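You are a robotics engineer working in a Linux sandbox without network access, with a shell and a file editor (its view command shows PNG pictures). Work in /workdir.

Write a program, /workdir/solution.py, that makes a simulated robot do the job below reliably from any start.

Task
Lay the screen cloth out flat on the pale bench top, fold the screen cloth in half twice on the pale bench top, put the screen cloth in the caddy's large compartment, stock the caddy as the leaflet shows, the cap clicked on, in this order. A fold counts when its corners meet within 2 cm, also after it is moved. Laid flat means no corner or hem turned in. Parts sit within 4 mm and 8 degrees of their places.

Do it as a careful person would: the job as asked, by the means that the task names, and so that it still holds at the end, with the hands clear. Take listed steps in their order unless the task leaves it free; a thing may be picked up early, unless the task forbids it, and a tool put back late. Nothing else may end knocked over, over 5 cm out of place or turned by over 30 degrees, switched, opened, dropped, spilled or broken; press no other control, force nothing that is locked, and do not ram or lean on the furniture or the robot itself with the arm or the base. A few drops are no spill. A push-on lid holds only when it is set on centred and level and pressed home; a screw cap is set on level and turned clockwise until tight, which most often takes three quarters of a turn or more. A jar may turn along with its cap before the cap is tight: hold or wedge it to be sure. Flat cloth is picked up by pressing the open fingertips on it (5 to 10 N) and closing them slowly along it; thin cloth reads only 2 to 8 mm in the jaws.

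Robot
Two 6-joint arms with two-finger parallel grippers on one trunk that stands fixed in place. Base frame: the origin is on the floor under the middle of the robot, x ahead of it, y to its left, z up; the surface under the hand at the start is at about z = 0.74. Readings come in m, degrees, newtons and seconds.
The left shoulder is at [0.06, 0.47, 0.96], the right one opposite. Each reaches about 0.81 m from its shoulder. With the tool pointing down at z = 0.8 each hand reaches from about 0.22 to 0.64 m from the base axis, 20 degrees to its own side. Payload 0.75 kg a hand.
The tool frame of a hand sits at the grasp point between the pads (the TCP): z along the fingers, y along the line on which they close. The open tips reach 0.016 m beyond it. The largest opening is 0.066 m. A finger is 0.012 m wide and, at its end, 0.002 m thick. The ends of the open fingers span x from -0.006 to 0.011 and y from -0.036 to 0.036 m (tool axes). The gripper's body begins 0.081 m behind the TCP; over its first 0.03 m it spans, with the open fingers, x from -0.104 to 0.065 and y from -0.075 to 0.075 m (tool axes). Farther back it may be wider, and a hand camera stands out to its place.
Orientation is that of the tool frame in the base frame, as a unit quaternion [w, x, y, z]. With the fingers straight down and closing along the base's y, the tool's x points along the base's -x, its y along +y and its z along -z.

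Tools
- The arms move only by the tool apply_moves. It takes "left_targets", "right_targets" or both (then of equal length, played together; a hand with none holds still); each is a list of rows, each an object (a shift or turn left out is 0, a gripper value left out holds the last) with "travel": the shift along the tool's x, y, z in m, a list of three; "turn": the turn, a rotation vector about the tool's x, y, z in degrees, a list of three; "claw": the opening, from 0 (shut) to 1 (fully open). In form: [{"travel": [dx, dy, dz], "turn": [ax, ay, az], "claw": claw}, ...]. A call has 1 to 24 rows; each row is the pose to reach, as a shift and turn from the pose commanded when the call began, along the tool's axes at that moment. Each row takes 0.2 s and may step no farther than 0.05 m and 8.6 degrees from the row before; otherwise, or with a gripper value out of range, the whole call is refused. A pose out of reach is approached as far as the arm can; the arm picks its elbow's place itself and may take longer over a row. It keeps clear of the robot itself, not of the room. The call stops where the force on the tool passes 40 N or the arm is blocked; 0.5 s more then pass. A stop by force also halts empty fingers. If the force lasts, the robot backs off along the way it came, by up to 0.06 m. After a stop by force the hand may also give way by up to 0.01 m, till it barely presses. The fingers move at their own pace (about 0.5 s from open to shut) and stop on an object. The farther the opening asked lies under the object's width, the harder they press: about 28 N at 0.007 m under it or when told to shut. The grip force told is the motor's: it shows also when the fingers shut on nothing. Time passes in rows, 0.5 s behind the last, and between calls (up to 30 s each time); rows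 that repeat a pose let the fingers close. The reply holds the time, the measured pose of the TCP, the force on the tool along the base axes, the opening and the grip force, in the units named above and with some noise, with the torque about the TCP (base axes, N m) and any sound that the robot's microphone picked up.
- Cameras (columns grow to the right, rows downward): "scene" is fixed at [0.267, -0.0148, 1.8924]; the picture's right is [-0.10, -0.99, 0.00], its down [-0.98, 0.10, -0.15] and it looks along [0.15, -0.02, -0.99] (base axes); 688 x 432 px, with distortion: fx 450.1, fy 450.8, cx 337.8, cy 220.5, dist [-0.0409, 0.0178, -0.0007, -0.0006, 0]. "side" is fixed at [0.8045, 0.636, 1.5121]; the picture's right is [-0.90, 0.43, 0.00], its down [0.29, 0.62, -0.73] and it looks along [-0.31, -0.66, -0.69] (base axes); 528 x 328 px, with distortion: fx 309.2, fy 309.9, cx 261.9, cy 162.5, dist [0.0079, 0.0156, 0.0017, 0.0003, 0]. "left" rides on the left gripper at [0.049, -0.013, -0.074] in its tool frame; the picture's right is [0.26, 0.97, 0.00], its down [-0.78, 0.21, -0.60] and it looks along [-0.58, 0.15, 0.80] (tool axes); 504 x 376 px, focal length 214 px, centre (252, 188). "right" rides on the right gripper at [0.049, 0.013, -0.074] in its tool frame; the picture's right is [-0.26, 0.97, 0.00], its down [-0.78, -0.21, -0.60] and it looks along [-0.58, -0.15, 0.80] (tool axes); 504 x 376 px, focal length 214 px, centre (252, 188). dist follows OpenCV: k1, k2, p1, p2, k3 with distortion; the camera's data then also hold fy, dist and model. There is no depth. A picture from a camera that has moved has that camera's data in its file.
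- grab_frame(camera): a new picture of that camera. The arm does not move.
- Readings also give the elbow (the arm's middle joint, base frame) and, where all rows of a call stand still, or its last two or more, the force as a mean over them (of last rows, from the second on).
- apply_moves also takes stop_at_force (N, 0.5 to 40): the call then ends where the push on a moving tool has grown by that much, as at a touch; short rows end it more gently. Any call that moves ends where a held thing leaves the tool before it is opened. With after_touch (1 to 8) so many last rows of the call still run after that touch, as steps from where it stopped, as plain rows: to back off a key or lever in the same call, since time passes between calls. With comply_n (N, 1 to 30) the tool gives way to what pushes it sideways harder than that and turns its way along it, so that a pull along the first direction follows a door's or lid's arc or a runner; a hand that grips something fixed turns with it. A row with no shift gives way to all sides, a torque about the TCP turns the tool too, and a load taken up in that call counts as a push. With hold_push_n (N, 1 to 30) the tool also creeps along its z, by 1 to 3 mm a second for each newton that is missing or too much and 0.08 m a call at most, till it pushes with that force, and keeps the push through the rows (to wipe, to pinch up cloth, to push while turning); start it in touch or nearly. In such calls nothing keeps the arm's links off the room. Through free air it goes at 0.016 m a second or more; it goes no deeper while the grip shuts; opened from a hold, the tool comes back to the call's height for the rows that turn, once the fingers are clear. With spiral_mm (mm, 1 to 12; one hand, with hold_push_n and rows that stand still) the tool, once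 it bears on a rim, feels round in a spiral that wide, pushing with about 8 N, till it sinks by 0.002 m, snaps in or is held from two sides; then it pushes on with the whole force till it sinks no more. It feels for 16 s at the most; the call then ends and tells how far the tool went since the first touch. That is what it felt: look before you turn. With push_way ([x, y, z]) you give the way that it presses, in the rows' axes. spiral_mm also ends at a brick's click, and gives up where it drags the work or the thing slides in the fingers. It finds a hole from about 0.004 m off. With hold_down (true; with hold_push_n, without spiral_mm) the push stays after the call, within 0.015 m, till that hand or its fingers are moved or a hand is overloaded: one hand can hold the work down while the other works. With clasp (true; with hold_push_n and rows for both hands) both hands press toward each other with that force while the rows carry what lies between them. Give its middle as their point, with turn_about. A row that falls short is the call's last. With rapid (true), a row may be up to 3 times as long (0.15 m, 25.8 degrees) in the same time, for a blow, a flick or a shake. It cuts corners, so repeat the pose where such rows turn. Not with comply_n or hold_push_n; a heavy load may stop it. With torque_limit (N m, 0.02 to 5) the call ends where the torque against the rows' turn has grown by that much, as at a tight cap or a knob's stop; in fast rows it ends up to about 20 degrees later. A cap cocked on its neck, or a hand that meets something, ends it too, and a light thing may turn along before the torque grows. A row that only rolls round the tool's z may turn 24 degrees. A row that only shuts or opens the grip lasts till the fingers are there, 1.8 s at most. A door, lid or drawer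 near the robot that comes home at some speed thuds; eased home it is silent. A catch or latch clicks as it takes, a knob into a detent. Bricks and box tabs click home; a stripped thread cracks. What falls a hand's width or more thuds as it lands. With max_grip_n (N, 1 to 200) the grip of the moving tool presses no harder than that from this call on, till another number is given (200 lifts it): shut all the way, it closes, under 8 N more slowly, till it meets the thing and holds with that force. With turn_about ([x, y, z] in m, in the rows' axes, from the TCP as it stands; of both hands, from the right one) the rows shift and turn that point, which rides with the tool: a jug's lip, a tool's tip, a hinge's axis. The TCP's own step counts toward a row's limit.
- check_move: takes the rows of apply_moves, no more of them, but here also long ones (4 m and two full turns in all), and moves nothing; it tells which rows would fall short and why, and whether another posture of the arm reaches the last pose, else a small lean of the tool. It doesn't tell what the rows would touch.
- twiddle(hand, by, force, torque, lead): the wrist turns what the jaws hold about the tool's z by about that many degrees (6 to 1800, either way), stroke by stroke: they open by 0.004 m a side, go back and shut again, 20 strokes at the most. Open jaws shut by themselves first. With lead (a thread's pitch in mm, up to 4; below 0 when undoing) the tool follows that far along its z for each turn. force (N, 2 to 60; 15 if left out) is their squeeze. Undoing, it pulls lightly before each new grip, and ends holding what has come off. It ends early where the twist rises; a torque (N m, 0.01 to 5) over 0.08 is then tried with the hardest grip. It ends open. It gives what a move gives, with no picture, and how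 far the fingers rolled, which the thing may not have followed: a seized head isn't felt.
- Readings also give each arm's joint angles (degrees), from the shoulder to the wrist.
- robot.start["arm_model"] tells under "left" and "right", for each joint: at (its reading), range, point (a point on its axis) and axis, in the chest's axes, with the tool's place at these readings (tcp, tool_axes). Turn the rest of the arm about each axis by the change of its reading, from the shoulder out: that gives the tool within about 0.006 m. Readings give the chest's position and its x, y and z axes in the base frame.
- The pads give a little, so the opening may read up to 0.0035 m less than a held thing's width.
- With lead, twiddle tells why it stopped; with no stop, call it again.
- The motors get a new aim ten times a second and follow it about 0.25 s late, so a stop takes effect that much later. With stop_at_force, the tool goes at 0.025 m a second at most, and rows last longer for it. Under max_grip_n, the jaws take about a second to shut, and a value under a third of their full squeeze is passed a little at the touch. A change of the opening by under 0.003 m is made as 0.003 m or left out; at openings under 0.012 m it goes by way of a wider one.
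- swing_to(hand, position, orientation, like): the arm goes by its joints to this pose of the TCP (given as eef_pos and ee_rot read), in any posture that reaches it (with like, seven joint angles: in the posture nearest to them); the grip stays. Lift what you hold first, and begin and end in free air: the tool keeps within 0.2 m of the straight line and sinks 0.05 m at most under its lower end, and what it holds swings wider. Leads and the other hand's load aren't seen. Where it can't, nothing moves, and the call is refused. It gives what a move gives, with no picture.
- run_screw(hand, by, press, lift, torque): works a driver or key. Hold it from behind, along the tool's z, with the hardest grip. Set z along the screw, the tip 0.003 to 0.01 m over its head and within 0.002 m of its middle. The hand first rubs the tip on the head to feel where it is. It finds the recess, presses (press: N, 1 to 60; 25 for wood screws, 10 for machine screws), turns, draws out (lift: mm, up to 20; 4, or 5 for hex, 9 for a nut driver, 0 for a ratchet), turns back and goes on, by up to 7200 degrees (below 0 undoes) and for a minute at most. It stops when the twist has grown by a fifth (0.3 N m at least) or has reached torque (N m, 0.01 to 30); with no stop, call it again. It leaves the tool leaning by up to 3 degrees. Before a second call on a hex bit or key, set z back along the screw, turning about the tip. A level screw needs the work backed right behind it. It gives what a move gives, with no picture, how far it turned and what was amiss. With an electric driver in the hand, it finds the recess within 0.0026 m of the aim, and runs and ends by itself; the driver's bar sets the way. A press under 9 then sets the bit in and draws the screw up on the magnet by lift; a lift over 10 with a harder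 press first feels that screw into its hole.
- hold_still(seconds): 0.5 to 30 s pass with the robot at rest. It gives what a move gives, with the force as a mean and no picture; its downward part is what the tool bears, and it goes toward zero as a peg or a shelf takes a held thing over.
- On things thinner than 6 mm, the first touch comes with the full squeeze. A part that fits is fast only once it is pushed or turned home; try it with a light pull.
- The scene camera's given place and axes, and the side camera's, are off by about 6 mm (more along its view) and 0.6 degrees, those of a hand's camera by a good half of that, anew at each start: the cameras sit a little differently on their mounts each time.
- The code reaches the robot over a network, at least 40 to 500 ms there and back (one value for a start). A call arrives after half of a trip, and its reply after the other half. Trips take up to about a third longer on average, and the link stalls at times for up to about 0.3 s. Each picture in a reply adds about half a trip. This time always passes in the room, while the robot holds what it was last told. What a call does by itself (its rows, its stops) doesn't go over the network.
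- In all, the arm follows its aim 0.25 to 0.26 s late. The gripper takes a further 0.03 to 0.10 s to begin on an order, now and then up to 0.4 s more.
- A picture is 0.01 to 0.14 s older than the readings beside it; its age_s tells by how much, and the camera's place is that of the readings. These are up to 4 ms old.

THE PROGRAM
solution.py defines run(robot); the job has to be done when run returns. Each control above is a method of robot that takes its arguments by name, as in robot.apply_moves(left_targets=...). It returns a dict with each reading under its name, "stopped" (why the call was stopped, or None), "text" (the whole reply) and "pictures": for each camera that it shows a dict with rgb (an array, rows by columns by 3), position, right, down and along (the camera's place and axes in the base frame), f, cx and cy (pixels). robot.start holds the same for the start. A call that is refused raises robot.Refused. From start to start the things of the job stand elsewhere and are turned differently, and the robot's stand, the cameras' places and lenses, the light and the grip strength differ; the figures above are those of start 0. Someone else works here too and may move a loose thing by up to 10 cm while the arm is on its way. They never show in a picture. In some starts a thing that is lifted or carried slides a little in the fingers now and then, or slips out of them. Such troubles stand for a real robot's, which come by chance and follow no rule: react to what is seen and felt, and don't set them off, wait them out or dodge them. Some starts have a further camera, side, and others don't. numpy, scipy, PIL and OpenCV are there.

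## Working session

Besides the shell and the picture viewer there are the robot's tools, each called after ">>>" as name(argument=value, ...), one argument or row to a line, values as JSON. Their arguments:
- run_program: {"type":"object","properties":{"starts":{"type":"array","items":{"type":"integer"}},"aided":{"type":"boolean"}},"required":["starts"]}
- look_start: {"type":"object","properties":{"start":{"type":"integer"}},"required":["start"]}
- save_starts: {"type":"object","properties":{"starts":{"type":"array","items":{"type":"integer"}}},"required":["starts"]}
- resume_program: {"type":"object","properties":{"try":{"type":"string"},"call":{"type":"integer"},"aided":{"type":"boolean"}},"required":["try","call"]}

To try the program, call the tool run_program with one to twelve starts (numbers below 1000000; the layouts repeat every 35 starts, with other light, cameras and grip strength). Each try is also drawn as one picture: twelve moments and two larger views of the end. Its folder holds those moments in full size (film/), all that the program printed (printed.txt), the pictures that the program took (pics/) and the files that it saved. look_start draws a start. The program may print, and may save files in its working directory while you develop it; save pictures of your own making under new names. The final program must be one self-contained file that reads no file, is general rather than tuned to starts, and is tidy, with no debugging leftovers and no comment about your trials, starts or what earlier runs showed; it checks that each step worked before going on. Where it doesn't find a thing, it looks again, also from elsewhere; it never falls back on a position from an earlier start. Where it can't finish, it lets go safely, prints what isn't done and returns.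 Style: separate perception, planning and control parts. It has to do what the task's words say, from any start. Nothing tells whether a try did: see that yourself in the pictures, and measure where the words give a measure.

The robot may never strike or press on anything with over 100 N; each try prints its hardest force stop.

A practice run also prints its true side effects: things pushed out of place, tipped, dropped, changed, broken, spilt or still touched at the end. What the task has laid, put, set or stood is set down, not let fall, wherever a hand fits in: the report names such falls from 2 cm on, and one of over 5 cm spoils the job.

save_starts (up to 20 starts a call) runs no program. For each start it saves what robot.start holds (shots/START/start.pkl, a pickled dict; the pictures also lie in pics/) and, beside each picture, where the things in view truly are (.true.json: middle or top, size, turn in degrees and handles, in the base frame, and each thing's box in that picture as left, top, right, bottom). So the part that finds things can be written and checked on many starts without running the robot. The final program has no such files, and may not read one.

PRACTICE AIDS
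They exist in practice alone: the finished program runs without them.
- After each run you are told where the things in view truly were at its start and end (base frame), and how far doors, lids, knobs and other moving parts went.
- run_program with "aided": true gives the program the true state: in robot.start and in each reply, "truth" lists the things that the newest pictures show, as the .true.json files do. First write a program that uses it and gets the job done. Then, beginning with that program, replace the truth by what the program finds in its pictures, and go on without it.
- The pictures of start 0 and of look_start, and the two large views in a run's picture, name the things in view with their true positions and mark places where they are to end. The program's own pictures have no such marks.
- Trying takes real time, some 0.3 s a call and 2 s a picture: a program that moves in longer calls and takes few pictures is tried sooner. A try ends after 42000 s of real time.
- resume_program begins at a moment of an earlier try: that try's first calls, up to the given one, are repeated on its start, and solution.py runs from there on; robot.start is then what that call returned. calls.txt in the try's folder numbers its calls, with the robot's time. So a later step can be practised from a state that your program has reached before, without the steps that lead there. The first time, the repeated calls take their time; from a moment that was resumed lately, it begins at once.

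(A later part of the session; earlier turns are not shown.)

View /workdir/view/a.png

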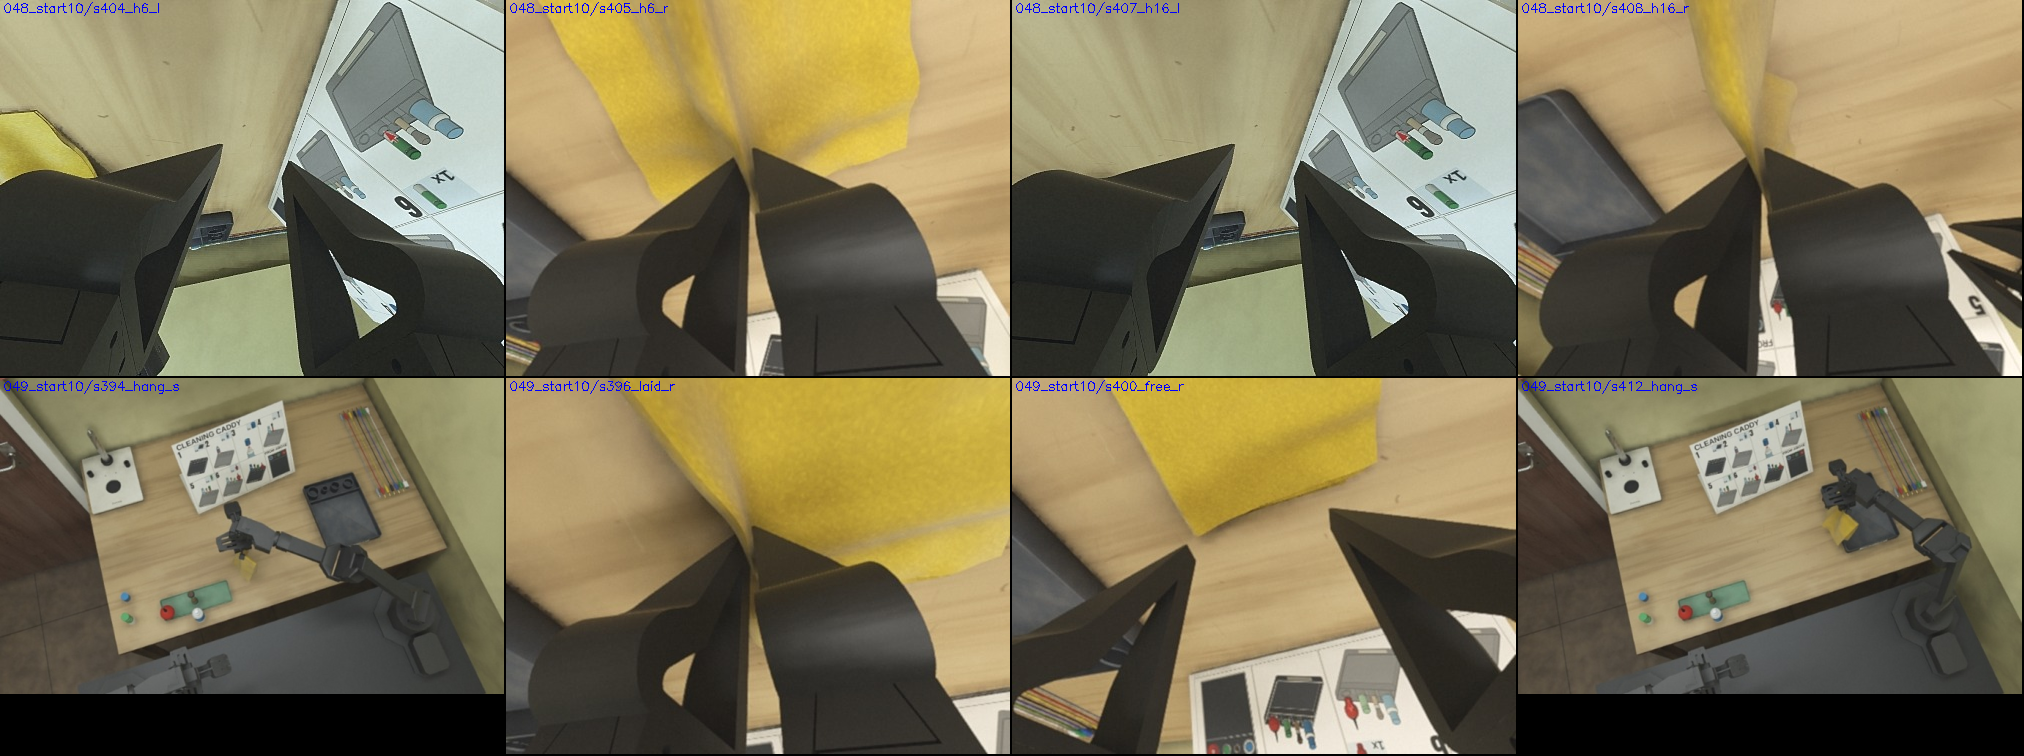

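```bash
cd /workdir/dev; cat t7.py fake.py a28.py ed.py build.py; cat ../src/62_part_jobs.py
```

```text
def untuck(rig,bench,c):
    u=unit(c-bench.cloth.middle); m=-bench.cloth.depth(c)[0]; pin=c-(2*m+0.016)*u
    opts=[(g.cost,s,g) for s in SIDES for g in pinches(rig.errors[s],Spot(pin+0.025*u,heading(u)+90,15,0.05),bench.solids())]
    _,s,g=min(opts,key=lambda o:o[0]); at=lambda d,h:replace(g,place=pin+d*u).above(h)
    log('untuck',mm(c),mm(m),s,g.tilt)
    come_down(rig,{s:g}); film(rig,'u',[s])
    rig.play({s:[at(0.025,-0.002)]*3+[at(d,-0.002) for d in np.linspace(0.025,0.004,10)]},{s:np.r_[[0.05]*3,np.linspace(0.05,0.008,10)]}); film(rig,'u',[s])
    rig.play({s:[at(0.004,0.005),at(0.004,0.009)]+[at(d,0.009) for d in np.linspace(0.004,-0.025,6)]},{s:np.r_[0.008,0.008,np.linspace(0.008,0.03,6)]}); film(rig,'u',[s])
    rig.play({s:[at(-0.025,0.005),at(-0.025,0.003)]})
    sweep(rig,{s:at(0.012,0.003)},0.066)
    look_at_cloth(rig,bench)
def folds(rig,bench):
    for k,(name,step,shows) in enumerate(CLOTH_STEPS[1:]):
        for _ in range(2):
            try: step(rig,bench); break
            except Mishap as m: log('MISHAP',m); put_down_anyhow(rig,bench); look_at_cloth(rig,bench)
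        look_at_cloth(rig,bench); log('STEP',name,shows(bench),mm(bench.cloth.box())); stage_hook(rig,bench,k+2)
def run(robot):
    rig=rejoin(robot,'051_start7/ready.pkl',158); FILM.extend(['swept','down','stroke','u','f2'])
    try:
        bench=Bench(rig.look('scene',2)); look_at_cloth(rig,bench)
        spread_once(rig,bench,np.array([[0.26,0.05],[0.26,-0.2]]),0)
        for _ in range(2):
            C=bench.cloth.full_corners(); m=-bench.cloth.depth(C)
            if m.max()>0.008: untuck(rig,bench,C[m.argmax()]); smooth(rig,bench)
        look_at_cloth(rig,bench); log('STEP lay the cloth out flat',lies_flat(bench.cloth),'x'); stage_hook(rig,bench,1)
        folds(rig,bench)
    except Exception: log(traceback.format_exc())
    log('real',time.time()-T0)
from lib import *
def fake_bench(dx=0,dy=0):
    b=Bench.__new__(Bench); b.corner=np.array([0.25+dx,0.48+dy]); b.tray=replace(TRAY,middle=np.array([0.33+dx,0.18+dy])); b.caddy=replace(CADDY,middle=np.array([0.5+dx,-0.435+dy])); b.cloth=None; b.loose={BRUSH:resting(BRUSH,b.tray.middle,0.744)}; b.seated=[]; b.failed={p:[] for p in PARTS}; return b
ERR={s:ArmErrors(s) for s in SIDES}
from a25 import *
lib.log=lambda *a:None
for pat in ['051_start7/c*_f4.pkl','051_start7/c*_f5.pkl','051_start7/c*_f8.pkl','051_start2/c*_f4.pkl','051_start21/c*_f6.pkl','051_start21/c*_f16.pkl','051_start3/c*_f3.pkl','051_start3/c*_f7.pkl','051_start0/c*_f10.pkl','051_start4/c*_f12.pkl','051_start4/c*_f17.pkl','051_start18/c*_f4.pkl']:
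    b,V,d=loadc(glob.glob('/workdir/runs/'+pat)[0]); t=time.time(); P=plan_pull(ERR,b,[])
    print(pat,[(round(float(wrap(heading(e[1]-e[0]),180))),round(1000*l)) for e,l in slack_lines(b.cloth)],P and (lib.mm(P[0]),[(round(p.tilt),lib.mm(P[2][s])) for s,p in P[1].items()]),'%.1f'%(time.time()-t), [(p[0][0],round(p[2].tilt)) if (p:=plan_stroke(ERR,b,c)) else None for c in b.cloth.full_corners()] if b.cloth.share>.93 else '')
seen=set()
for s,n,k,ok,f in steps('051'):
    if k in(1,2) and (s,k) not in seen:
        seen.add((s,k)); b,V,d=loadc(f); b.fold_faces=np.array([-1,0] if k==1 else [0,-1]); t=time.time()
        P=(plan_second_fold if k==1 else plan_carry)(ERR['right'],b)
        print(s,k,lib.mm(b.corner),P and (lib.mm(P[1]['right'][-1].tip),P[2:],len(P[1]['right']),round(min(reach_left(ERR['right'],p) for p in P[1]['right']))),'%.1f'%(time.time()-t))
def sub(p,*pairs):
    p='/workdir/'+p; s=open(p).read()
    for a,b in pairs:
        assert s.count(a)==1,(p,a,s.count(a)); s=s.replace(a,b)
    open(p,'w').write(s)
def cut(p,a,b,new):
    p='/workdir/'+p; s=open(p).read(); i=s.index(a); j=s.index(b,i) if b else len(s); open(p,'w').write(s[:i]+new+s[j:])
import glob,sys,os
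def source(skip=()):
    return ''.join(open(f).read() for f in sorted(glob.glob('/workdir/src/*.py')))
if __name__=='__main__':
    s=source()
    if len(sys.argv)==1: pass
    open('/workdir/dev/lib.py','w').write(s)
    if 'final' in sys.argv: s=''.join(l for l in s.splitlines(True) if not l.rstrip().endswith('#D')); sys.argv.remove('final')
    for e in sys.argv[1:]: s+='\n\n'+open(e).read()
    open('/workdir/solution.py','w').write(s)
    compile(s,'solution.py','exec')


# ======================================================================================
# The job: clearing room and stocking the caddy
# ======================================================================================

STOCKING_ORDER = (BOTTLE, CAP, BRUSH, TUBE, BULB)
SEARCH_POSES = [("left", 5, 0.33), ("left", 5, 0.5), ("left", 35, 0.5), ("left", 45, 0.34),
                ("right", 55, 0.4), ("right", 35, 0.5), ("right", 5, 0.42), ("right", -15, 0.3)]


def survey(rig, bench):
    """Look at the whole bench with the arms out of the way."""
    rig.stow(*SIDES)
    bench.update(rig.look("scene", 2))


def hand_views(rig, z=0.97):
    """Pictures of the bench from the hands' cameras, one at a time."""
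    for side, azimuth, reach in SEARCH_POSES:
        rig.fetch(side, polar_pose(side, azimuth, reach, z), FULL_OPENING)
        yield rig.look(side)


def find_bench(rig, scene):
    """The bench with the caddy and the tray on it; what the scene camera does not show, the hands' cameras look for."""
    bench, views = Bench(scene), hand_views(rig, 1.05)
    while not (bench.caddy and bench.tray):
        view = next(views, None)
        if view is None:
            raise Trouble("the caddy and the tray cannot both be found")
        bench.update_boxes(view, only_missing=True)
        survey(rig, bench)
    return bench


def search(rig, bench, part):
    """If it is not known where a part is, look for it from above and then with the hands' cameras."""
    if part not in bench.loose:
        survey(rig, bench)
    return part in bench.loose or any(bench.update_from_hand(view, part) for view in hand_views(rig))


def locate(rig, bench, part):
    if not search(rig, bench, part):
        raise Trouble(f"the {part.name} cannot be found")
    return bench.loose[part]


def handle(rig, bench, part, plan, finish):
    """Take a part and finish with it as told. After a mishap, stand it somewhere if it is still held."""
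    handler = Handler(rig, bench, part, plan)
    try:
        handler.take()
        finish(handler)
        return True
    except Mishap as mishap:
        log('MISHAP', mishap)  #D
        bench.failed[part].append(plan)
        rescue(handler)
        return False


def rescue(handler):
    """Stand a held part on a free spot close by; failing that, lower it where it is."""
    errors, part = handler.arm.errors, handler.part
    try:
        if handler.held and handler.view:
            here = handler.held.carried(handler.grip, handler.arm.goal).foot
            handler.go_to(handler.arm.goal.shifted(UP * max(OVER_CADDY_Z - here[2], 0.035 * (part is CAP))))
            for spot in free_spots(handler.bench, part, [], lambda spots: length(spots - here[:2])):
                for _, yaw in grasps(errors, spot, handler.plan.lean, narrow_opening(part), handler.bench.solids()):
                    handler.plan = replace(handler.plan, put_yaw=yaw)
                    if can_turn(errors, handler.arm.goal, handler.pose_for(at_height(spot.foot, CARRY_Z))):
                        return handler.set_down(spot.foot)
    except Mishap as mishap:
        log('MISHAP in rescue', mishap)  #D
    try:
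        if handler.held:
            handler.lower(handler.arm.pose.tip[2] - BENCH_Z)
    except Mishap:
        pass
    handler.let_go()


def shift_part(rig, bench, part, keep_out, cost):
    """Bring a part to the cheapest free spot that a hand can reach; False if there is no way."""
    plan = plan_shift(rig.errors, bench, locate(rig, bench, part), keep_out, cost)
    if plan:
        handle(rig, bench, part, plan, Handler.stand_up if plan.goal.standing else Handler.lay_down)
    return plan is not None


def make_way(rig, bench, part, keep_out):
    """Move the nearest neighbour of a part that no hand can get at."""
    here = bench.loose[part].middle[:2]
    apart = {other: length(sighting.middle[:2] - here) for other, sighting in bench.loose.items() if other is not part}
    return any(shift_part(rig, bench, other, keep_out + [Solid(here, 0, radius=0.17)], lambda spots: length(spots - here))
               for other in sorted(apart, key=lambda other: (other is BRUSH, apart[other])) if apart[other] < 0.16)


def clear_room(rig, bench):
    """Stand the parts aside that are in the way of the work on the cloth."""
    left_out = []
    for _ in range(12):
        survey(rig, bench)
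        in_way = [part for part in bench.in_the_way() if part not in left_out]
        if not in_way:
            break
        part = max(in_way, key=lambda part: bench.loose[part].middle[1])
        here, keep_out = bench.loose[part].middle[:2], [bench.work_area(0.09)]
        no_nearer = [Solid(here - [0, 1], 0, half=(1, 1.05))]
        if not (shift_part(rig, bench, part, keep_out, lambda spots: length(spots - here) - spots[:, 1])
                or shift_part(rig, bench, part, no_nearer, lambda spots: length(spots - SHOULDER["left"][:2]))):
            left_out.append(part)


def stock_part(rig, bench, part):
    """Put one part in its place, by way of the middle of the bench if the right hand cannot reach it."""
    relay = lambda spots: length(spots - [bench.corner[0] + 0.14, -0.06])
    for _ in range(12):
        survey(rig, bench)
        sighting, rig.heard = locate(rig, bench, part), ""
        plan = sighting.standing and plan_transfer(rig.errors["right"], bench, sighting, [bench.seat(part)], bench.failed[part])
        if plan and plan.cost < 8:
            if handle(rig, bench, part, plan, Handler.put_on_bottle if part is CAP else Handler.seat):
                seen = bench.in_seat(rig.look("right"), part)
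                if seen:
                    if part is CAP:
                        click_cap(rig, seen)
                    return bench.seated.append(part)
        elif not shift_part(rig, bench, part, [], relay) and not make_way(rig, bench, part, []):
            raise Trouble(f"no hand can get at the {part.name}")
    raise Trouble(f"the {part.name} could not be put in its place")


def click_cap(rig, cap):
    if "snap" not in rig.heard and not any(press_cap(rig, cap.at(CAP.height)) for _ in range(3)):
        raise Trouble("the cap does not click on")


def still_seated(rig, bench, part):
    """Look at a part in the caddy from above, from up to three sides."""
    place = bench.seat(part).foot[:2]
    for turn in (0, -35, 35):
        yaw = heading(place - SHOULDER["right"][:2]) + turn
        pose = reaching(rig.arms["right"].errors, at_height(place - 0.01 * direction(yaw), SAFE_Z), yaw)
        if pose:
            rig.fetch("right", pose, FULL_OPENING)
            if bench.in_seat(rig.look("right"), part):
                return True
    return False


def stock_caddy(rig, bench):
    """Put all the parts in their places, then see that they are all still there."""
    for _ in range(3):
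        for part in STOCKING_ORDER:
            if part not in bench.seated:
                stock_part(rig, bench, part)
                log('STOCKED', part.name)  #D
        for part in STOCKING_ORDER[::-1]:
            under_cap = part is BOTTLE and CAP in bench.seated
            if not under_cap and not still_seated(rig, bench, part):
                bench.seated.remove(part)
        if len(bench.seated) == len(STOCKING_ORDER):
            return
    raise Trouble("the parts do not stay in their places")
```

```bash
cd /workdir/dev; diff src_051/33_plan_cloth.py ../src/33_plan_cloth.py | grep '^<' | cut -c1-200; diff src_051/63_cloth_jobs.py ../src/63_cloth_jobs.py | grep '^<'| cut -c1-200; diff src_051/51_cloth_skills.py ../src/51_cloth_skills.py | grep '^<' | cut -c1-200; grep -E 'slack|DID|area' ../runs/052_start7/log.txt | cut -c1-420 | head -30
```

```text
< TUNE = dict(inset=0.023, side=0.013, press=3.0, slack=0.002, deep=0.052, opening=0.045, dside=0.018, back=0.7, pull=0.02, extra=0.024)
< CLOTH_DIAGONAL = 0.41
<         pairs.append((min(hem, diagonal) + sum(tip_doubt(cloth, tip) for tip in tips) + (0, 0.5, 3)[held], tips))
<     best = (7.0 if cloth.share < 0.62 else 14.0, None)
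<         rated.append((doubt + 1.0 * (cdist(ends, last_held) < 0.09).any(1).all(), ends))
< def presses_at(errors, bench, corner, shift):
<     """The ways for shut fingers to press on the cloth by a corner and shift it, best first."""
<     places = corner + np.arange(0.02, 0.1, 0.004)[:, None] * unit(bench.cloth.middle - corner)
<     for place in places[bench.cloth.depth(places) > 0.017][::3]:
<             options = (Pinch(place, yaw, tilt + more, 0.0, ((tilt + more) / 30) ** 2 + (length(place - corner) / 0.04) ** 2 + (turn / 200) ** 2)
<     """The best of some options (cost, two corners, their shifts), as presses and shifts for the hands; or None."""
<     for (cost, corners, shifts), order in itertools.product(sorted(options, key=lambda option: option[0]), (1, -1)):
<         ways = [presses_at(errors[side], bench, corner, shift) if cost < best[0] else []
<                 for side, corner, shift in zip(SIDES, corners[::order], shifts[::order])]
<             total, presses = cost + pair[0].cost + pair[1].cost, dict(zip(SIDES, pair))
<                 best = total, (presses, dict(zip(SIDES, shifts[::order])))
< def plan_pull(errors, bench, corners):
<     """How to pull the cloth taut between two opposite corners, drawing more on the one that has room."""
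<     way = max(CLOTH_DIAGONAL - length(corners[1] - corners[0]), 0) + TUNE['extra']
<     options = [unit(corners - corners[::-1]) * way * np.array([[share], [1 - share]]) for share in (0.5, 0.35, 0.65, 0.15, 0.85)]
<     return plan_draw(errors, bench, [(((np.maximum(0.035 - room_at(bench, corners + shifts), 0) / 0.008) ** 2).sum(), corners, shifts)
<                                      for shifts in options])
<             options.append(((0.015 - room(way * ahead)) / 0.002 + abs(turn) / 45 + way / 0.03, corners, np.array([(way + 0.008) * ahead] * 2)))
< def lay_down(rig, lay):
<     if lay is None:
<         raise Mishap("there is no way to lay the cloth down")
<     follow(rig, lay[0])
<     return direction(lay[1])
<     lay_down(rig, plan_bar_lay(rig.errors, bench, key, twists, Trail(paying_out(hang), sheet_shape(key[4], hang), ways)))
<     back, shape = TUNE['back'] * flap, sheet_shape(key[4], hang, flap + TUNE['opening'] + TUNE['pull'])
<     steps = paying_out(hang, flap + 0.017) + [(0, flap + 0.008), (back, 0.008), (back, 0.002)]
<     ahead = lay_down(rig, plan_bar_lay(rig.errors, bench, key, twists, Trail(steps, shape, ways)))
<     iron_out(rig, ahead, TUNE['opening'], back + TUNE['pull'])
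<     lift_off(rig, SIDES)
<     """Pull the cloth taut along its diagonals, in turn, as long as that spreads it."""
<     last, shares = None, [0.0, 0.0, bench.cloth.share]
<     while max(shares[-2:]) > max(shares[:-2]) + 0.015 and bench.cloth.share > 0.5 and not lies_flat(bench.cloth):
<         frame = bench.cloth.frame()
<         rate = (lambda ends: length(ends[1] - ends[0])) if last is None else (lambda ends: abs(unit(ends[1] - ends[0]) @ last))
<         corners = min((frame[::2], frame[1::2]), key=rate)
<         last, pull = unit(corners[1] - corners[0]), plan_pull(rig.errors, bench, corners)
<         if pull:
<             draw_along(rig, *pull)
<             log('DID pull')  #D
<         else: log('no pull')  #D
<         shares.append(bench.cloth.share)
<             draw_along(rig, *slide)
<         pull_out_pleats(rig, bench)
<         slide_clear(rig, bench)
< def come_down(rig, grips, heights=(0.012, 0.007, 0.003, 0.001), roll=0.0):
<     rig.play({side: [grip.above(height, roll) for height in heights] for side, grip in grips.items()})
< def scoop(rig, side, grip, roll):
<     come_down(rig, {side: grip}, (0.013, 0.009, 0.006, 0.005), roll)
< def iron_out(rig, ahead, opening, pull):
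<     """Press the fingers on the bench and open them, so that they draw their ridge out of the cloth; then pull it taut."""
<     widths = np.r_[[0.0] * 4, np.linspace(0, opening, 9)[1:], [opening] * 9]
<     ways = np.r_[0, widths[:12] / 2, opening / 2 + np.linspace(0, pull, 9)[1:]]
<     rig.play({side: [arm.goal.shifted(np.r_[way * ahead, 0]) for way in ways] for side, arm in rig.arms.items()},
<              {side: widths for side in SIDES}, hold_push_n=TUNE['press'])
<     log('ironed', {s: (a.width, mm(a.pose.tip - a.goal.tip), a.force.round().tolist()) for s, a in rig.arms.items()})  #D
<     rig.play({side: [arm.goal] * 4 + straight(arm.goal, arm.goal.shifted(np.r_[shifts[side], 0]), count=12)
<               for side, arm in rig.arms.items()}, hold_push_n=TUNE['press'])
<     log('pulled', {s: (mm(presses[s].place), presses[s].tilt, mm(shifts[s]), mm(a.pose.tip - a.goal.tip)) for s, a in rig.arms.items()})  #D
<     lift_off(rig, SIDES)
[164 t323] f0 area 0.852 sides [270.2, 252.0, 292.3, 276.3] bulge [27.7, 10.3, 16.9, 13.2] miss [17.1, 0.4, 0.5, 7.3] 
[186 t371] DID deep away gap 269 flap 36
[192 t381] f1 area 0.791 sides [254.8, 281.4, 196.3, 288.4] bulge [12.7, 6.7, 5.4, 11.7] miss [7.7, 12.5, 1.7, 2.9] 
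[192 t381] slack [([479.0, -205.1], -165, 89), ([472.4, -146.5], -166, 72), ([468.9, -87.1], -166, 52), ([460.0, -29.0], -166, 45), ([452.0, 29.2], -167, 37), ([449.9, -90.1], -42, 30)]
[201 t408] DID pull [[577.1, 59.1], [327.0, -0.7]]
[206 t416] f2 area 0.845 sides [286.8, 281.7, 190.7, 291.2] bulge [15.0, 6.4, 1.8, 14.4] miss [9.2, 11.9, 1.5, -0.1] 
[206 t416] slack [([477.5, -203.0], -162, 87), ([471.6, -144.0], -163, 61), ([467.3, -84.6], -163, 34), ([457.9, -26.7], -164, 17), ([437.5, -90.7], -38, 30)]
[215 t439] DID pull [[298.6, 19.6], [576.4, -201.0]]
[220 t448] f3 area 0.866 sides [286.3, 275.4, 217.6, 289.8] bulge [12.6, 6.7, 10.1, 13.2] miss [6.3, 16.4, 0.2, 6.1] 
[220 t448] slack [([511.6, -67.2], -83, 12), ([460.0, -78.5], -79, 10), ([480.0, -190.8], -168, 61), ([469.5, -134.9], -168, 50), ([462.3, -78.4], -168, 27), ([448.5, -23.2], -169, 13), ([481.0, -76.1], -122, 21), ([439.1, -81.6], -36, 28)]
[229 t472] DID pull [[283.4, 31.2], [594.7, -194.4]]
[234 t480] f4 area 0.918 sides [283.0, 275.3, 260.1, 286.9] bulge [10.7, 6.6, 4.1, 9.0] miss [5.2, 15.5, 0.3, 9.4] 
[234 t480] slack [([445.8, -75.0], -79, 11), ([390.9, -84.4], -77, 9), ([335.9, -93.0], -76, 9), ([467.9, -187.2], -172, 26), ([456.1, -131.5], -172, 25), ([447.7, -75.2], -171, 13), ([455.4, -72.6], -124, 21)]
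[243 t505] DID pull [[589.0, -111.9], [323.1, -151.1]]
[248 t514] f5 area 0.937 sides [278.3, 271.1, 267.3, 290.6] bulge [9.5, 5.5, 2.9, 17.8] miss [5.7, 14.2, -0.1, 4.3] 
[248 t514] slack [([454.3, -76.4], -78, 13), ([397.5, -86.7], -78, 15), ([340.6, -96.3], -78, 14), ([473.3, -187.1], -171, 15), ([453.5, -71.5], -124, 14)]
[257 t536] DID pull [[368.1, 49.6], [427.0, -223.0]]
[262 t543] f6 area 0.955 sides [284.2, 279.6, 265.6, 290.1] bulge [11.2, 5.9, 2.0, 9.2] miss [4.5, 12.9, 0.3, 2.4] 
[262 t543] slack [([473.0, -187.6], -169, 20), ([464.0, -129.6], -169, 13), ([452.9, -71.9], -169, 11), ([456.0, -71.3], -123, 8)]
[271 t568] DID pull [[601.9, -103.1], [326.1, -156.1]]
[276 t577] f7 area 0.956 sides [280.8, 276.5, 269.7, 288.4] bulge [8.6, 7.1, 2.9, 15.3] miss [4.8, 11.4, -0.8, 4.7] 
[284 t595] DID k [280.9, 32.9]
[288 t600] f8 area 0.960 sides [283.1, 283.3, 269.7, 288.4] bulge [4.5, 4.9, 3.2, 15.1] miss [4.9, 5.3, -0.8, 4.7] 
[290 t600] f9 area 0.960 sides [281.5, 285.0, 269.9, 288.6] bulge [3.0, 6.0, 2.9, 15.3] miss [4.8, 4.9, -0.7, 4.7] 
[308 t647] f10 area 0.884 sides [234.0, 285.5, 270.7, 292.8] bulge [14.3, 13.6, 3.4, 11.1] miss [5.3, 2.6, -0.3, 1.5] 
[326 t698] f11 area 0.481 sides [135.1, 271.5, 154.7, 288.1] bulge [9.1, 25.6, 23.8, 7.7] miss [7.3, 9.0, 6.8, 12.1] 
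[349 t745] f12 area 0.242 sides [132.7, 138.3, 110.1, 161.0] bulge [4.7, 8.1, 10.9, 19.0] miss [1.7, 8.8, 12.0, 5.6] 
[361 t776] f13 area 0.216 sides [129.4, 99.2, 153.9, 123.9] bulge [20.1, 22.1, 10.4, 4.9] miss [11.5, 19.2, 22.6, 11.8] 
```

```bash
cd /workdir/runs; for d in 051_start* 052_start7; do grep -B3 'have not caught' $d/log.txt | grep -E 'pinched|hold|scooped' | sed "s/^/$d /" | cut -c1-230; done | head -70; grep -h pinched 051_start*/log.txt | wc -l
```

```text
051_start12 [173 t379] pinched {'right': ([373.2, -38.5], -12, 0.0, 0.0, [2.5, -0.8, 2.1], 7)}
051_start12 [175 t381] hold [0.0]
051_start12 [185 t405] pinched {'right': ([376.8, -34.9], -4, 0.0, 0.0, [2.5, -0.3, 2.1], 10)}
051_start12 [187 t407] hold [0.0]
051_start18 [451 t1062] pinched {'right': ([359.0, -84.3], -2, 0.0, 0.002, [3.0, -1.4, -0.7], 11)}
051_start18 [453 t1064] hold [0.002]
051_start18 [461 t1080] hold [0.002]
051_start18 [674 t1594] pinched {'right': ([349.5, -81.4], -1, 0.0, 0.0027, [2.7, -0.5, -0.4], 7)}
051_start18 [676 t1596] hold [0.0025]
051_start18 [684 t1612] hold [0.002]
051_start18 [1354 t3203] pinched {'left': ([456.9, 36.7], -118, 0.0, 0.0025, [2.8, -2.6, 0.3], 10), 'right': ([351.2, -211.0], 62, 0.0, 0.0, [1.3, -2.4, 0.5], 8)}
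051_start18 [1357 t3206] hold [0.002, 0.0]
051_start2 [719 t1710] pinched {'right': ([474.1, -64.7], -43, 0.0, 0.0, [2.8, -0.5, -0.2], 8)}
051_start2 [721 t1713] hold [0.0]
051_start2 [814 t1945] pinched {'left': ([298.0, 3.4], -8, 0.0, 0.0028, [3.2, 0.3, -0.4], 8), 'right': ([549.0, -32.1], 7, 24.0, 0.0, [11.0, 3.0, 0.3], 9)}
051_start2 [817 t1949] hold [0.0028, 0.0]
051_start2 [1861 t4430] pinched {'right': ([470.1, -195.3], -41, 0.0, 0.0, [1.2, -1.9, 2.5], 8)}
051_start2 [1863 t4432] hold [0.0]
051_start2 [1875 t4465] pinched {'right': ([483.3, -188.3], -47, 0.0, 0.0, [1.7, -1.1, 3.0], 7)}
051_start2 [1877 t4467] hold [0.0]
051_start2 [1889 t4501] pinched {'right': ([491.1, -182.8], -54, 0.0, 0.0017, [1.5, -1.2, 2.7], 10)}
051_start2 [1891 t4504] hold [0.0]
051_start2 [1902 t4534] pinched {'right': ([498.2, -178.8], 124, 0.0, 0.0, [1.7, -1.9, 2.8], 9)}
051_start2 [1904 t4536] hold [0.0]
051_start2 [1914 t4564] pinched {'right': ([510.3, -172.7], 121, 0.0, 0.0003, [1.3, -0.8, 2.9], 8)}
051_start2 [1916 t4566] hold [0.0]
051_start2 [1927 t4597] pinched {'right': ([523.6, -166.7], -55, 0.0, 0.0011, [1.4, -0.4, 2.5], 10)}
051_start2 [1929 t4599] hold [0.0003]
051_start2 [1940 t4630] pinched {'right': ([535.3, -158.8], 116, 0.0, 0.0, [0.4, -1.2, 3.0], 8)}
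051_start2 [1942 t4632] hold [0.0]
051_start2 [1952 t4660] pinched {'right': ([546.6, -152.2], 114, 0.0, 0.0, [2.7, -1.3, 2.8], 12)}
051_start2 [1954 t4663] hold [0.0]
051_start2 [2042 t4891] pinched {'left': ([316.9, 52.2], -41, 0.0, 0.0031, [-0.6, -1.5, 0.5], 9), 'right': ([485.1, -128.8], -41, 0.0, 0.0025, [1.9, 0.7, 0.0], 9)}
051_start2 [2045 t4895] hold [0.0, 0.0025]
051_start27 [160 t296] pinched {'left': ([558.3, 226.8], -96, 0.0, 0.0, [2.6, -1.1, 1.4], 7)}
051_start27 [162 t298] hold [0.0]
051_start27 [172 t322] pinched {'left': ([570.0, 219.3], -91, 0.0, 0.001, [-0.9, 0.3, 1.1], 7)}
051_start27 [174 t325] hold [0.0007]
051_start27 [749 t1576] pinched {'left': ([557.6, 29.2], -73, 26.0, 0.0073, [5.5, -11.4, -2.1], 6), 'right': ([463.2, -173.0], 62, 0.0, 0.0, [-1.7, 2.1, 1.2], 8)}
051_start27 [752 t1579] hold [0.007, 0.0]
051_start27 [765 t1606] pinched {'left': ([566.2, 32.1], -76, 30.0, 0.0035, [5.4, -9.8, -1.8], 4), 'right': ([462.0, -164.3], 59, 0.0, 0.0, [-0.7, 3.1, 1.2], 9)}
051_start27 [768 t1609] hold [0.0035, 0.0]
051_start27 [781 t1636] pinched {'left': ([573.6, 39.9], -63, 26.0, 0.0038, [6.2, -8.6, 0.1], 6), 'right': ([464.8, -153.1], 57, 0.0, 0.0, [-2.4, 4.3, 1.3], 9)}
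051_start27 [784 t1639] hold [0.0038, 0.0]
051_start27 [797 t1670] pinched {'left': ([584.0, 45.0], -66, np.float64(40.0), 0.0038, [8.6, -11.9, -0.1], 7), 'right': ([465.8, -141.5], 54, 0.0, 0.0003, [-1.3, 3.2, 1.2], 10)}
051_start27 [800 t1673] hold [0.0038, 0.0]
051_start27 [813 t1706] pinched {'left': ([592.6, 52.0], -52, 26.0, 0.0032, [6.6, -10.0, -0.2], 6), 'right': ([466.3, -128.6], 53, 0.0, 0.0, [-1.9, 4.9, 1.2], 8)}
051_start27 [816 t1709] hold [0.0028, 0.0]
051_start27 [829 t1736] pinched {'left': ([604.4, 51.4], -27, np.float64(40.0), 0.0042, [10.2, -6.0, 0.7], 4), 'right': ([468.1, -113.7], 48, 0.0, 0.0, [-1.8, 4.7, 1.5], 8)}
051_start27 [832 t1739] hold [0.0042, 0.0]
051_start27 [846 t1769] pinched {'left': ([622.1, 60.9], -27, 32.0, 0.0035, [7.9, -9.2, -0.7], 6), 'right': ([472.5, -104.1], 48, 0.0, 0.0, [-0.9, 3.1, 1.3], 7)}
051_start27 [849 t1772] hold [0.0032, 0.0]
051_start27 [978 t2052] pinched {'right': ([320.8, -118.8], 0, 0.0, 0.0018, [-0.1, -1.6, 1.1], 5)}
051_start27 [980 t2054] hold [0.0018]
051_start27 [988 t2067] hold [0.0021]
051_start27 [1354 t2851] pinched {'left': ([295.8, 15.0], -81, 0.0, 0.0024, [-0.4, -1.4, 1.4], 7), 'right': ([327.5, -211.5], -81, 0.0, 0.0, [1.3, -1.5, 3.3], 7)}
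051_start27 [1357 t2854] hold [0.0024, 0.0]
051_start3 [266 t571] pinched {'left': ([506.2, 45.2], -71, 10.0, 0.0, [4.4, -3.5, 1.5], 5), 'right': ([524.1, -188.8], 79, 0.0, 0.0021, [1.2, 1.1, 2.0], 10)}
051_start3 [269 t574] hold [0.0, 0.0019]
051_start3 [1551 t3359] pinched {'left': ([459.5, -13.5], -101, np.float64(30.0), 0.0013, [5.0, -9.7, 1.4], 8), 'right': ([353.8, -233.1], 64, 0.0, 0.0027, [-1.0, 0.9, 0.8], 9)}
051_start3 [1554 t3362] hold [0.0006, 0.0027]
051_start3 [1566 t3387] pinched {'left': ([508.1, -40.0], -63, np.float64(38.0), 0.0019, [7.4, -9.0, 1.7], 4), 'right': ([369.8, -250.5], 72, 0.0, 0.0, [-2.6, 3.0, 1.7], 12)}
051_start3 [1569 t3390] hold [0.0019, 0.0]
051_start3 [2069 t4475] pinched {'left': ([305.7, 6.4], -30, 0.0, 0.0, [4.7, 0.3, 1.8], 11), 'right': ([490.6, -99.4], -30, 0.0, 0.0025, [2.1, -1.6, 2.4], 8)}
051_start3 [2072 t4478] hold [0.0, 0.0025]
051_start3 [2086 t4509] pinched {'left': ([307.8, 2.6], -29, 0.0, 0.0, [4.3, 2.0, 2.1], 6), 'right': ([495.1, -101.4], -29, 0.0, 0.0029, [2.1, 3.9, 1.8], 7)}
051_start3 [2089 t4513] hold [0.0, 0.0027]
051_start3 [2103 t4544] pinched {'left': ([317.3, 3.2], -31, 0.0, 0.0097, [0.2, -1.7, 1.5], 8), 'right': ([497.3, -113.9], -31, 0.0, 0.0, [2.3, 1.7, 2.4], 6)}
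051_start3 [2106 t4548] hold [0.0095, 0.0]
051_start5 [92 t199] pinched {'left': ([469.0, 210.9], -73, 0.0, 0.0003, [5.0, -0.2, 2.4], 4)}
369
```

```bash
cd /workdir/dev; cp -r ../src src_053; python3 - <<'E'
from ed import *
sub('src/50_control.py',("        self.force, self.in_step = np.zeros(3), False\n","        self.force, self.in_step, self.misses = np.zeros(3), False, 0\n"))
cut('src/51_cloth_skills.py','def pinch(','def crease(','''def pinch(rig, grips, force=6.0, lift=0.035):
    """Press the open fingertips on the cloth, close them slowly, and lift a little.
    A hand that has missed the cloth before may have touched it with one finger only: it is rolled a little, each way in turn."""
    come_down(rig, {side: replace(grip, roll=(0, 2.5, -2.5)[rig.arms[side].misses % 3]) for side, grip in grips.items()})
    bear_down(rig, grips, force + 3 * any(rig.arms[side].misses for side in grips))
    close_slowly(rig, grips)
    log('pinched', {side: (mm(grip.place), round(grip.yaw), grip.tilt, rig.arms[side].width, mm(rig.arms[side].pose.tip - grip.above(0).tip), round(float(rig.arms[side].force[2])), rig.arms[side].misses) for side, grip in grips.items()})  #D
    arms = [rig.arms[side] for side in grips]
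    for arm in arms:
        arm.misses = arm.misses + 1 if arm.width < CLOTH_HELD else 0
    if any(arm.misses for arm in arms):
        lift_off(rig, grips, lift, LET_GO)
        raise Mishap("the fingers have not caught the cloth")
    lift_off(rig, grips, lift)
    check_hold(rig, grips)


''')
sub('src/51_cloth_skills.py',("def lift_off(rig, sides, height=0.035):","def lift_off(rig, sides, height=0.035, opening=None):"),
 ("count=3) for side, goal in goals.items()})","count=3) for side, goal in goals.items()},\n             opening and {side: opening for side in sides})"))
cut('src/51_cloth_skills.py','def lay_and_iron(','def draw_along(','')
cut('src/63_cloth_jobs.py','def lay_smoothly(','def hang_and_lay(','''def lay_smoothly(rig, bench, grips, last_held, turn_over):
    """Hang the cloth up by two pinches well inside a hem, and lay it down so that the flap beyond them falls outwards;
    or lay it down the other way, on its face."""
    hidden = np.clip(CLOTH_SIDE * (1 - bench.cloth.share), 0, 0.05)
    held_before = (cdist([grip.place for grip in grips.values()], last_held) < 0.09).any(1).all()
    flap, hang = TUNE['deep'] - TUNE['opening'] / 2 + (0.6 if held_before else 0.15) * hidden, CLOTH_SIDE - TUNE['deep'] - TUNE['opening'] / 2
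    key, twists, ways = hang_up(rig, bench, grips)
    if turn_over:
        trail = Trail(paying_out(hang), sheet_shape(key[4], hang), AWAY if ways is TOWARDS else TOWARDS)
    else:
        steps = np.subtract(paying_out(hang, flap + 0.017) + [(0, flap + 0.008)], [TUNE['back'] * flap, 0])
        trail = Trail([*steps, (0, 0.008)], sheet_shape(key[4], hang + 0.01, flap + 0.05), ways)
    follow(rig, needed(plan_bar_lay(rig.errors, bench, key, twists, trail))[0])
    log('DID', 'Flip' if turn_over else 'deep', 'towards' if ways is TOWARDS else 'away', 'gap %.0f flap %.0f' % (1000 * key[4], 1000 * flap))  #D
    return release(rig, SIDES)


''')
cut('src/63_cloth_jobs.py','def spread_once(',None,'''def spread_once(rig, bench, last_held, tries, turn_over):
    """Lift the cloth and lay it down again, in the best way that it offers; give the places where it was let go."""
    if grips := plan_deep_hold(rig.errors, bench, last_held, tries):
        last_held = lay_smoothly(rig, bench, grips, last_held, turn_over)
        look_at_cloth(rig, bench)
        if not turn_over:
            smooth(rig, bench)
        return last_held
    if grips := plan_two_hands(rig.errors, bench, last_held):
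        last_held = stretch_and_lay(rig, bench, grips)
    elif plan := plan_one_hand(rig.errors, bench, last_held, tries):
        last_held = hang_and_lay(rig, *plan)
    else:
        raise Trouble("no hand can get at the cloth")
    look_at_cloth(rig, bench)
    return last_held


def lay_flat(rig, bench, attempts=30):
    """Work on the cloth till it lies flat where the hands can fold it. If it is all but flat twice,
    a corner is tucked under: then it is turned over, so that the corner can be stroked out."""
    last_held, mishaps, near_misses = np.zeros((0, 2)), 0, 0
    if bench.cloth.share > 0.8:
        smooth(rig, bench)
    for _ in range(attempts):
        if lies_flat(bench.cloth) and lies_clear(bench) and plan_first_fold(rig.errors, bench):
            return
        try:
            last_held, mishaps = spread_once(rig, bench, last_held, mishaps, near_misses == 2), 0
            near_misses = near_misses % 2 + (bench.cloth.share > 0.92 and not lies_flat(bench.cloth))
        except Mishap as mishap:
            log('MISHAP', mishap)  #D
            mishaps += 1
            if mishaps > 2:
                last_held = np.array([arm.pose.tip[:2] for arm in rig.arms.values()])
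            put_down_anyhow(rig, bench)
            look_at_cloth(rig, bench)
    if not lies_flat(bench.cloth):
        raise Trouble("the cloth could not be laid out flat")
''')
sub('src/33_plan_cloth.py',("min(lack, 0.03))","min(lack, 0.06))"),("back=0.7, pull=0.05, ","back=0.7, "))
sub('src/34_plan_folds.py',("o1=0.034","o1=0.04"))
E
cat sum5.py; grep -n "def \|^class " ../src/52_part_skills.py; grep -h "St\|shallow" -A2 ../runs/051_start{6,18,19,21,7}/log.txt | grep area | cut -c1-200 | awk '$5>0.8' | head -20
```

```text
# compact flatten history: sum5.py RUN [maxitems]
import sys,glob,re
mx=int(sys.argv[2]) if len(sys.argv)>2 else 45
for d in sorted(glob.glob('/workdir/runs/%s_start*'%sys.argv[1]),key=lambda s:int(s.split('start')[1])):
    out=[]; act=''
    for l in open(d+'/log.txt'):
        m=re.match(r'\[(\d+) t(\d+)\] (.*)',l)
        if not m: continue
        r=m[3]
        if r.startswith('DID'):
            w=r.split(); act+={'shallow':'S','deep':'D','strip':'1','pull':'p','slide':'sl'}.get(w[1],w[1])+(w[2][0] if w[1] in('shallow','deep') else '')
        elif r.startswith('MISHAP'): act+='X'
        elif r.startswith('no pull'): act+='(np)'
        elif (k:=re.match(r'f(\d+) area ([\d.]+) .*miss \[(.*)\] *(FLAT)?',r)):
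            a=float(k[2]); out.append('%s:%s%.0f%s%s'%(k[1],act,100*a,'/%.0f'%max(map(float,k[3].split(','))) if a>0.9 else '','F' if k[4] else '')); act=''
            if len(out)==1: out[0]='t'+m[2]+' '+out[0]
        elif r.startswith('STEP'): out.append('DONE t'+m[2]); break
    print(d.split('start')[1],'|',' '.join(out[:mx]))
11:class Handler:
14:    def __init__(self, rig, bench, part, plan):
19:    def pose_for(self, foot):
23:    def foot(self):
26:    def check_hold(self):
31:    def go(self, path):
38:    def go_to(self, pose, speed=0.08):
41:    def take(self):
65:    def lift(self):
76:    def checked(self, path):
81:    def inspect(self):
94:    def carry(self, pose):
98:    def lower(self, deepest):
105:    def let_go(self):
110:    def set_down(self, foot):
125:    def stand_up(self):
129:    def lay_down(self):
138:    def find_socket(self):
152:    def find_collar(self):
168:    def sink(self, find_hole):
184:    def seat(self):
192:    def put_on_bottle(self):
200:def press_cap(rig, top):
[168 t401] f3 area 0.928 sides [281.7, 267.7, 287.4, 267.1] bulge [11.2, 6.3, 5.9, 3.0] miss [10.5, 7.6, 5.0, 5.0] 
[197 t429] f3 area 0.903 sides [268.9, 264.0, 277.1, 285.3] bulge [10.4, 7.4, 9.4, 5.2] miss [5.9, 2.4, -0.9, 3.6] 
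[390 t903] f16 area 0.900 sides [279.0, 284.2, 264.5, 266.8] bulge [6.5, 7.3, 5.4, 12.0] miss [6.6, -1.3, -0.3, 2.1] 
[576 t1353] f27 area 0.807 sides [219.4, 277.9, 268.2, 269.1] bulge [12.4, 11.1, 12.5, 7.4] miss [10.3, 0.1, 4.0, 4.8] 
[1384 t3263] f87 area 0.971 sides [283.5, 284.3, 270.8, 282.7] bulge [4.1, 8.7, 9.4, 5.6] miss [5.7, 3.1, 9.4, 8.4] 
[114 t223] f1 area 0.886 sides [240.2, 283.0, 291.4, 263.7] bulge [11.2, 10.4, 6.3, 6.3] miss [1.6, -4.8, 5.8, 3.3] 
[504 t1065] f27 area 0.930 sides [258.7, 281.8, 283.6, 265.4] bulge [8.2, 8.3, 23.8, 3.6] miss [3.0, 12.0, 5.7, 20.3] 
[250 t562] f5 area 0.893 sides [230.5, 262.2, 253.7, 286.7] bulge [9.3, 8.7, 10.5, 42.5] miss [4.9, 7.4, 6.7, 4.0] 
[158 t321] f3 area 0.852 sides [268.8, 252.2, 292.0, 277.3] bulge [28.2, 9.8, 16.8, 13.9] miss [17.6, 0.4, 0.6, 7.3] 
```

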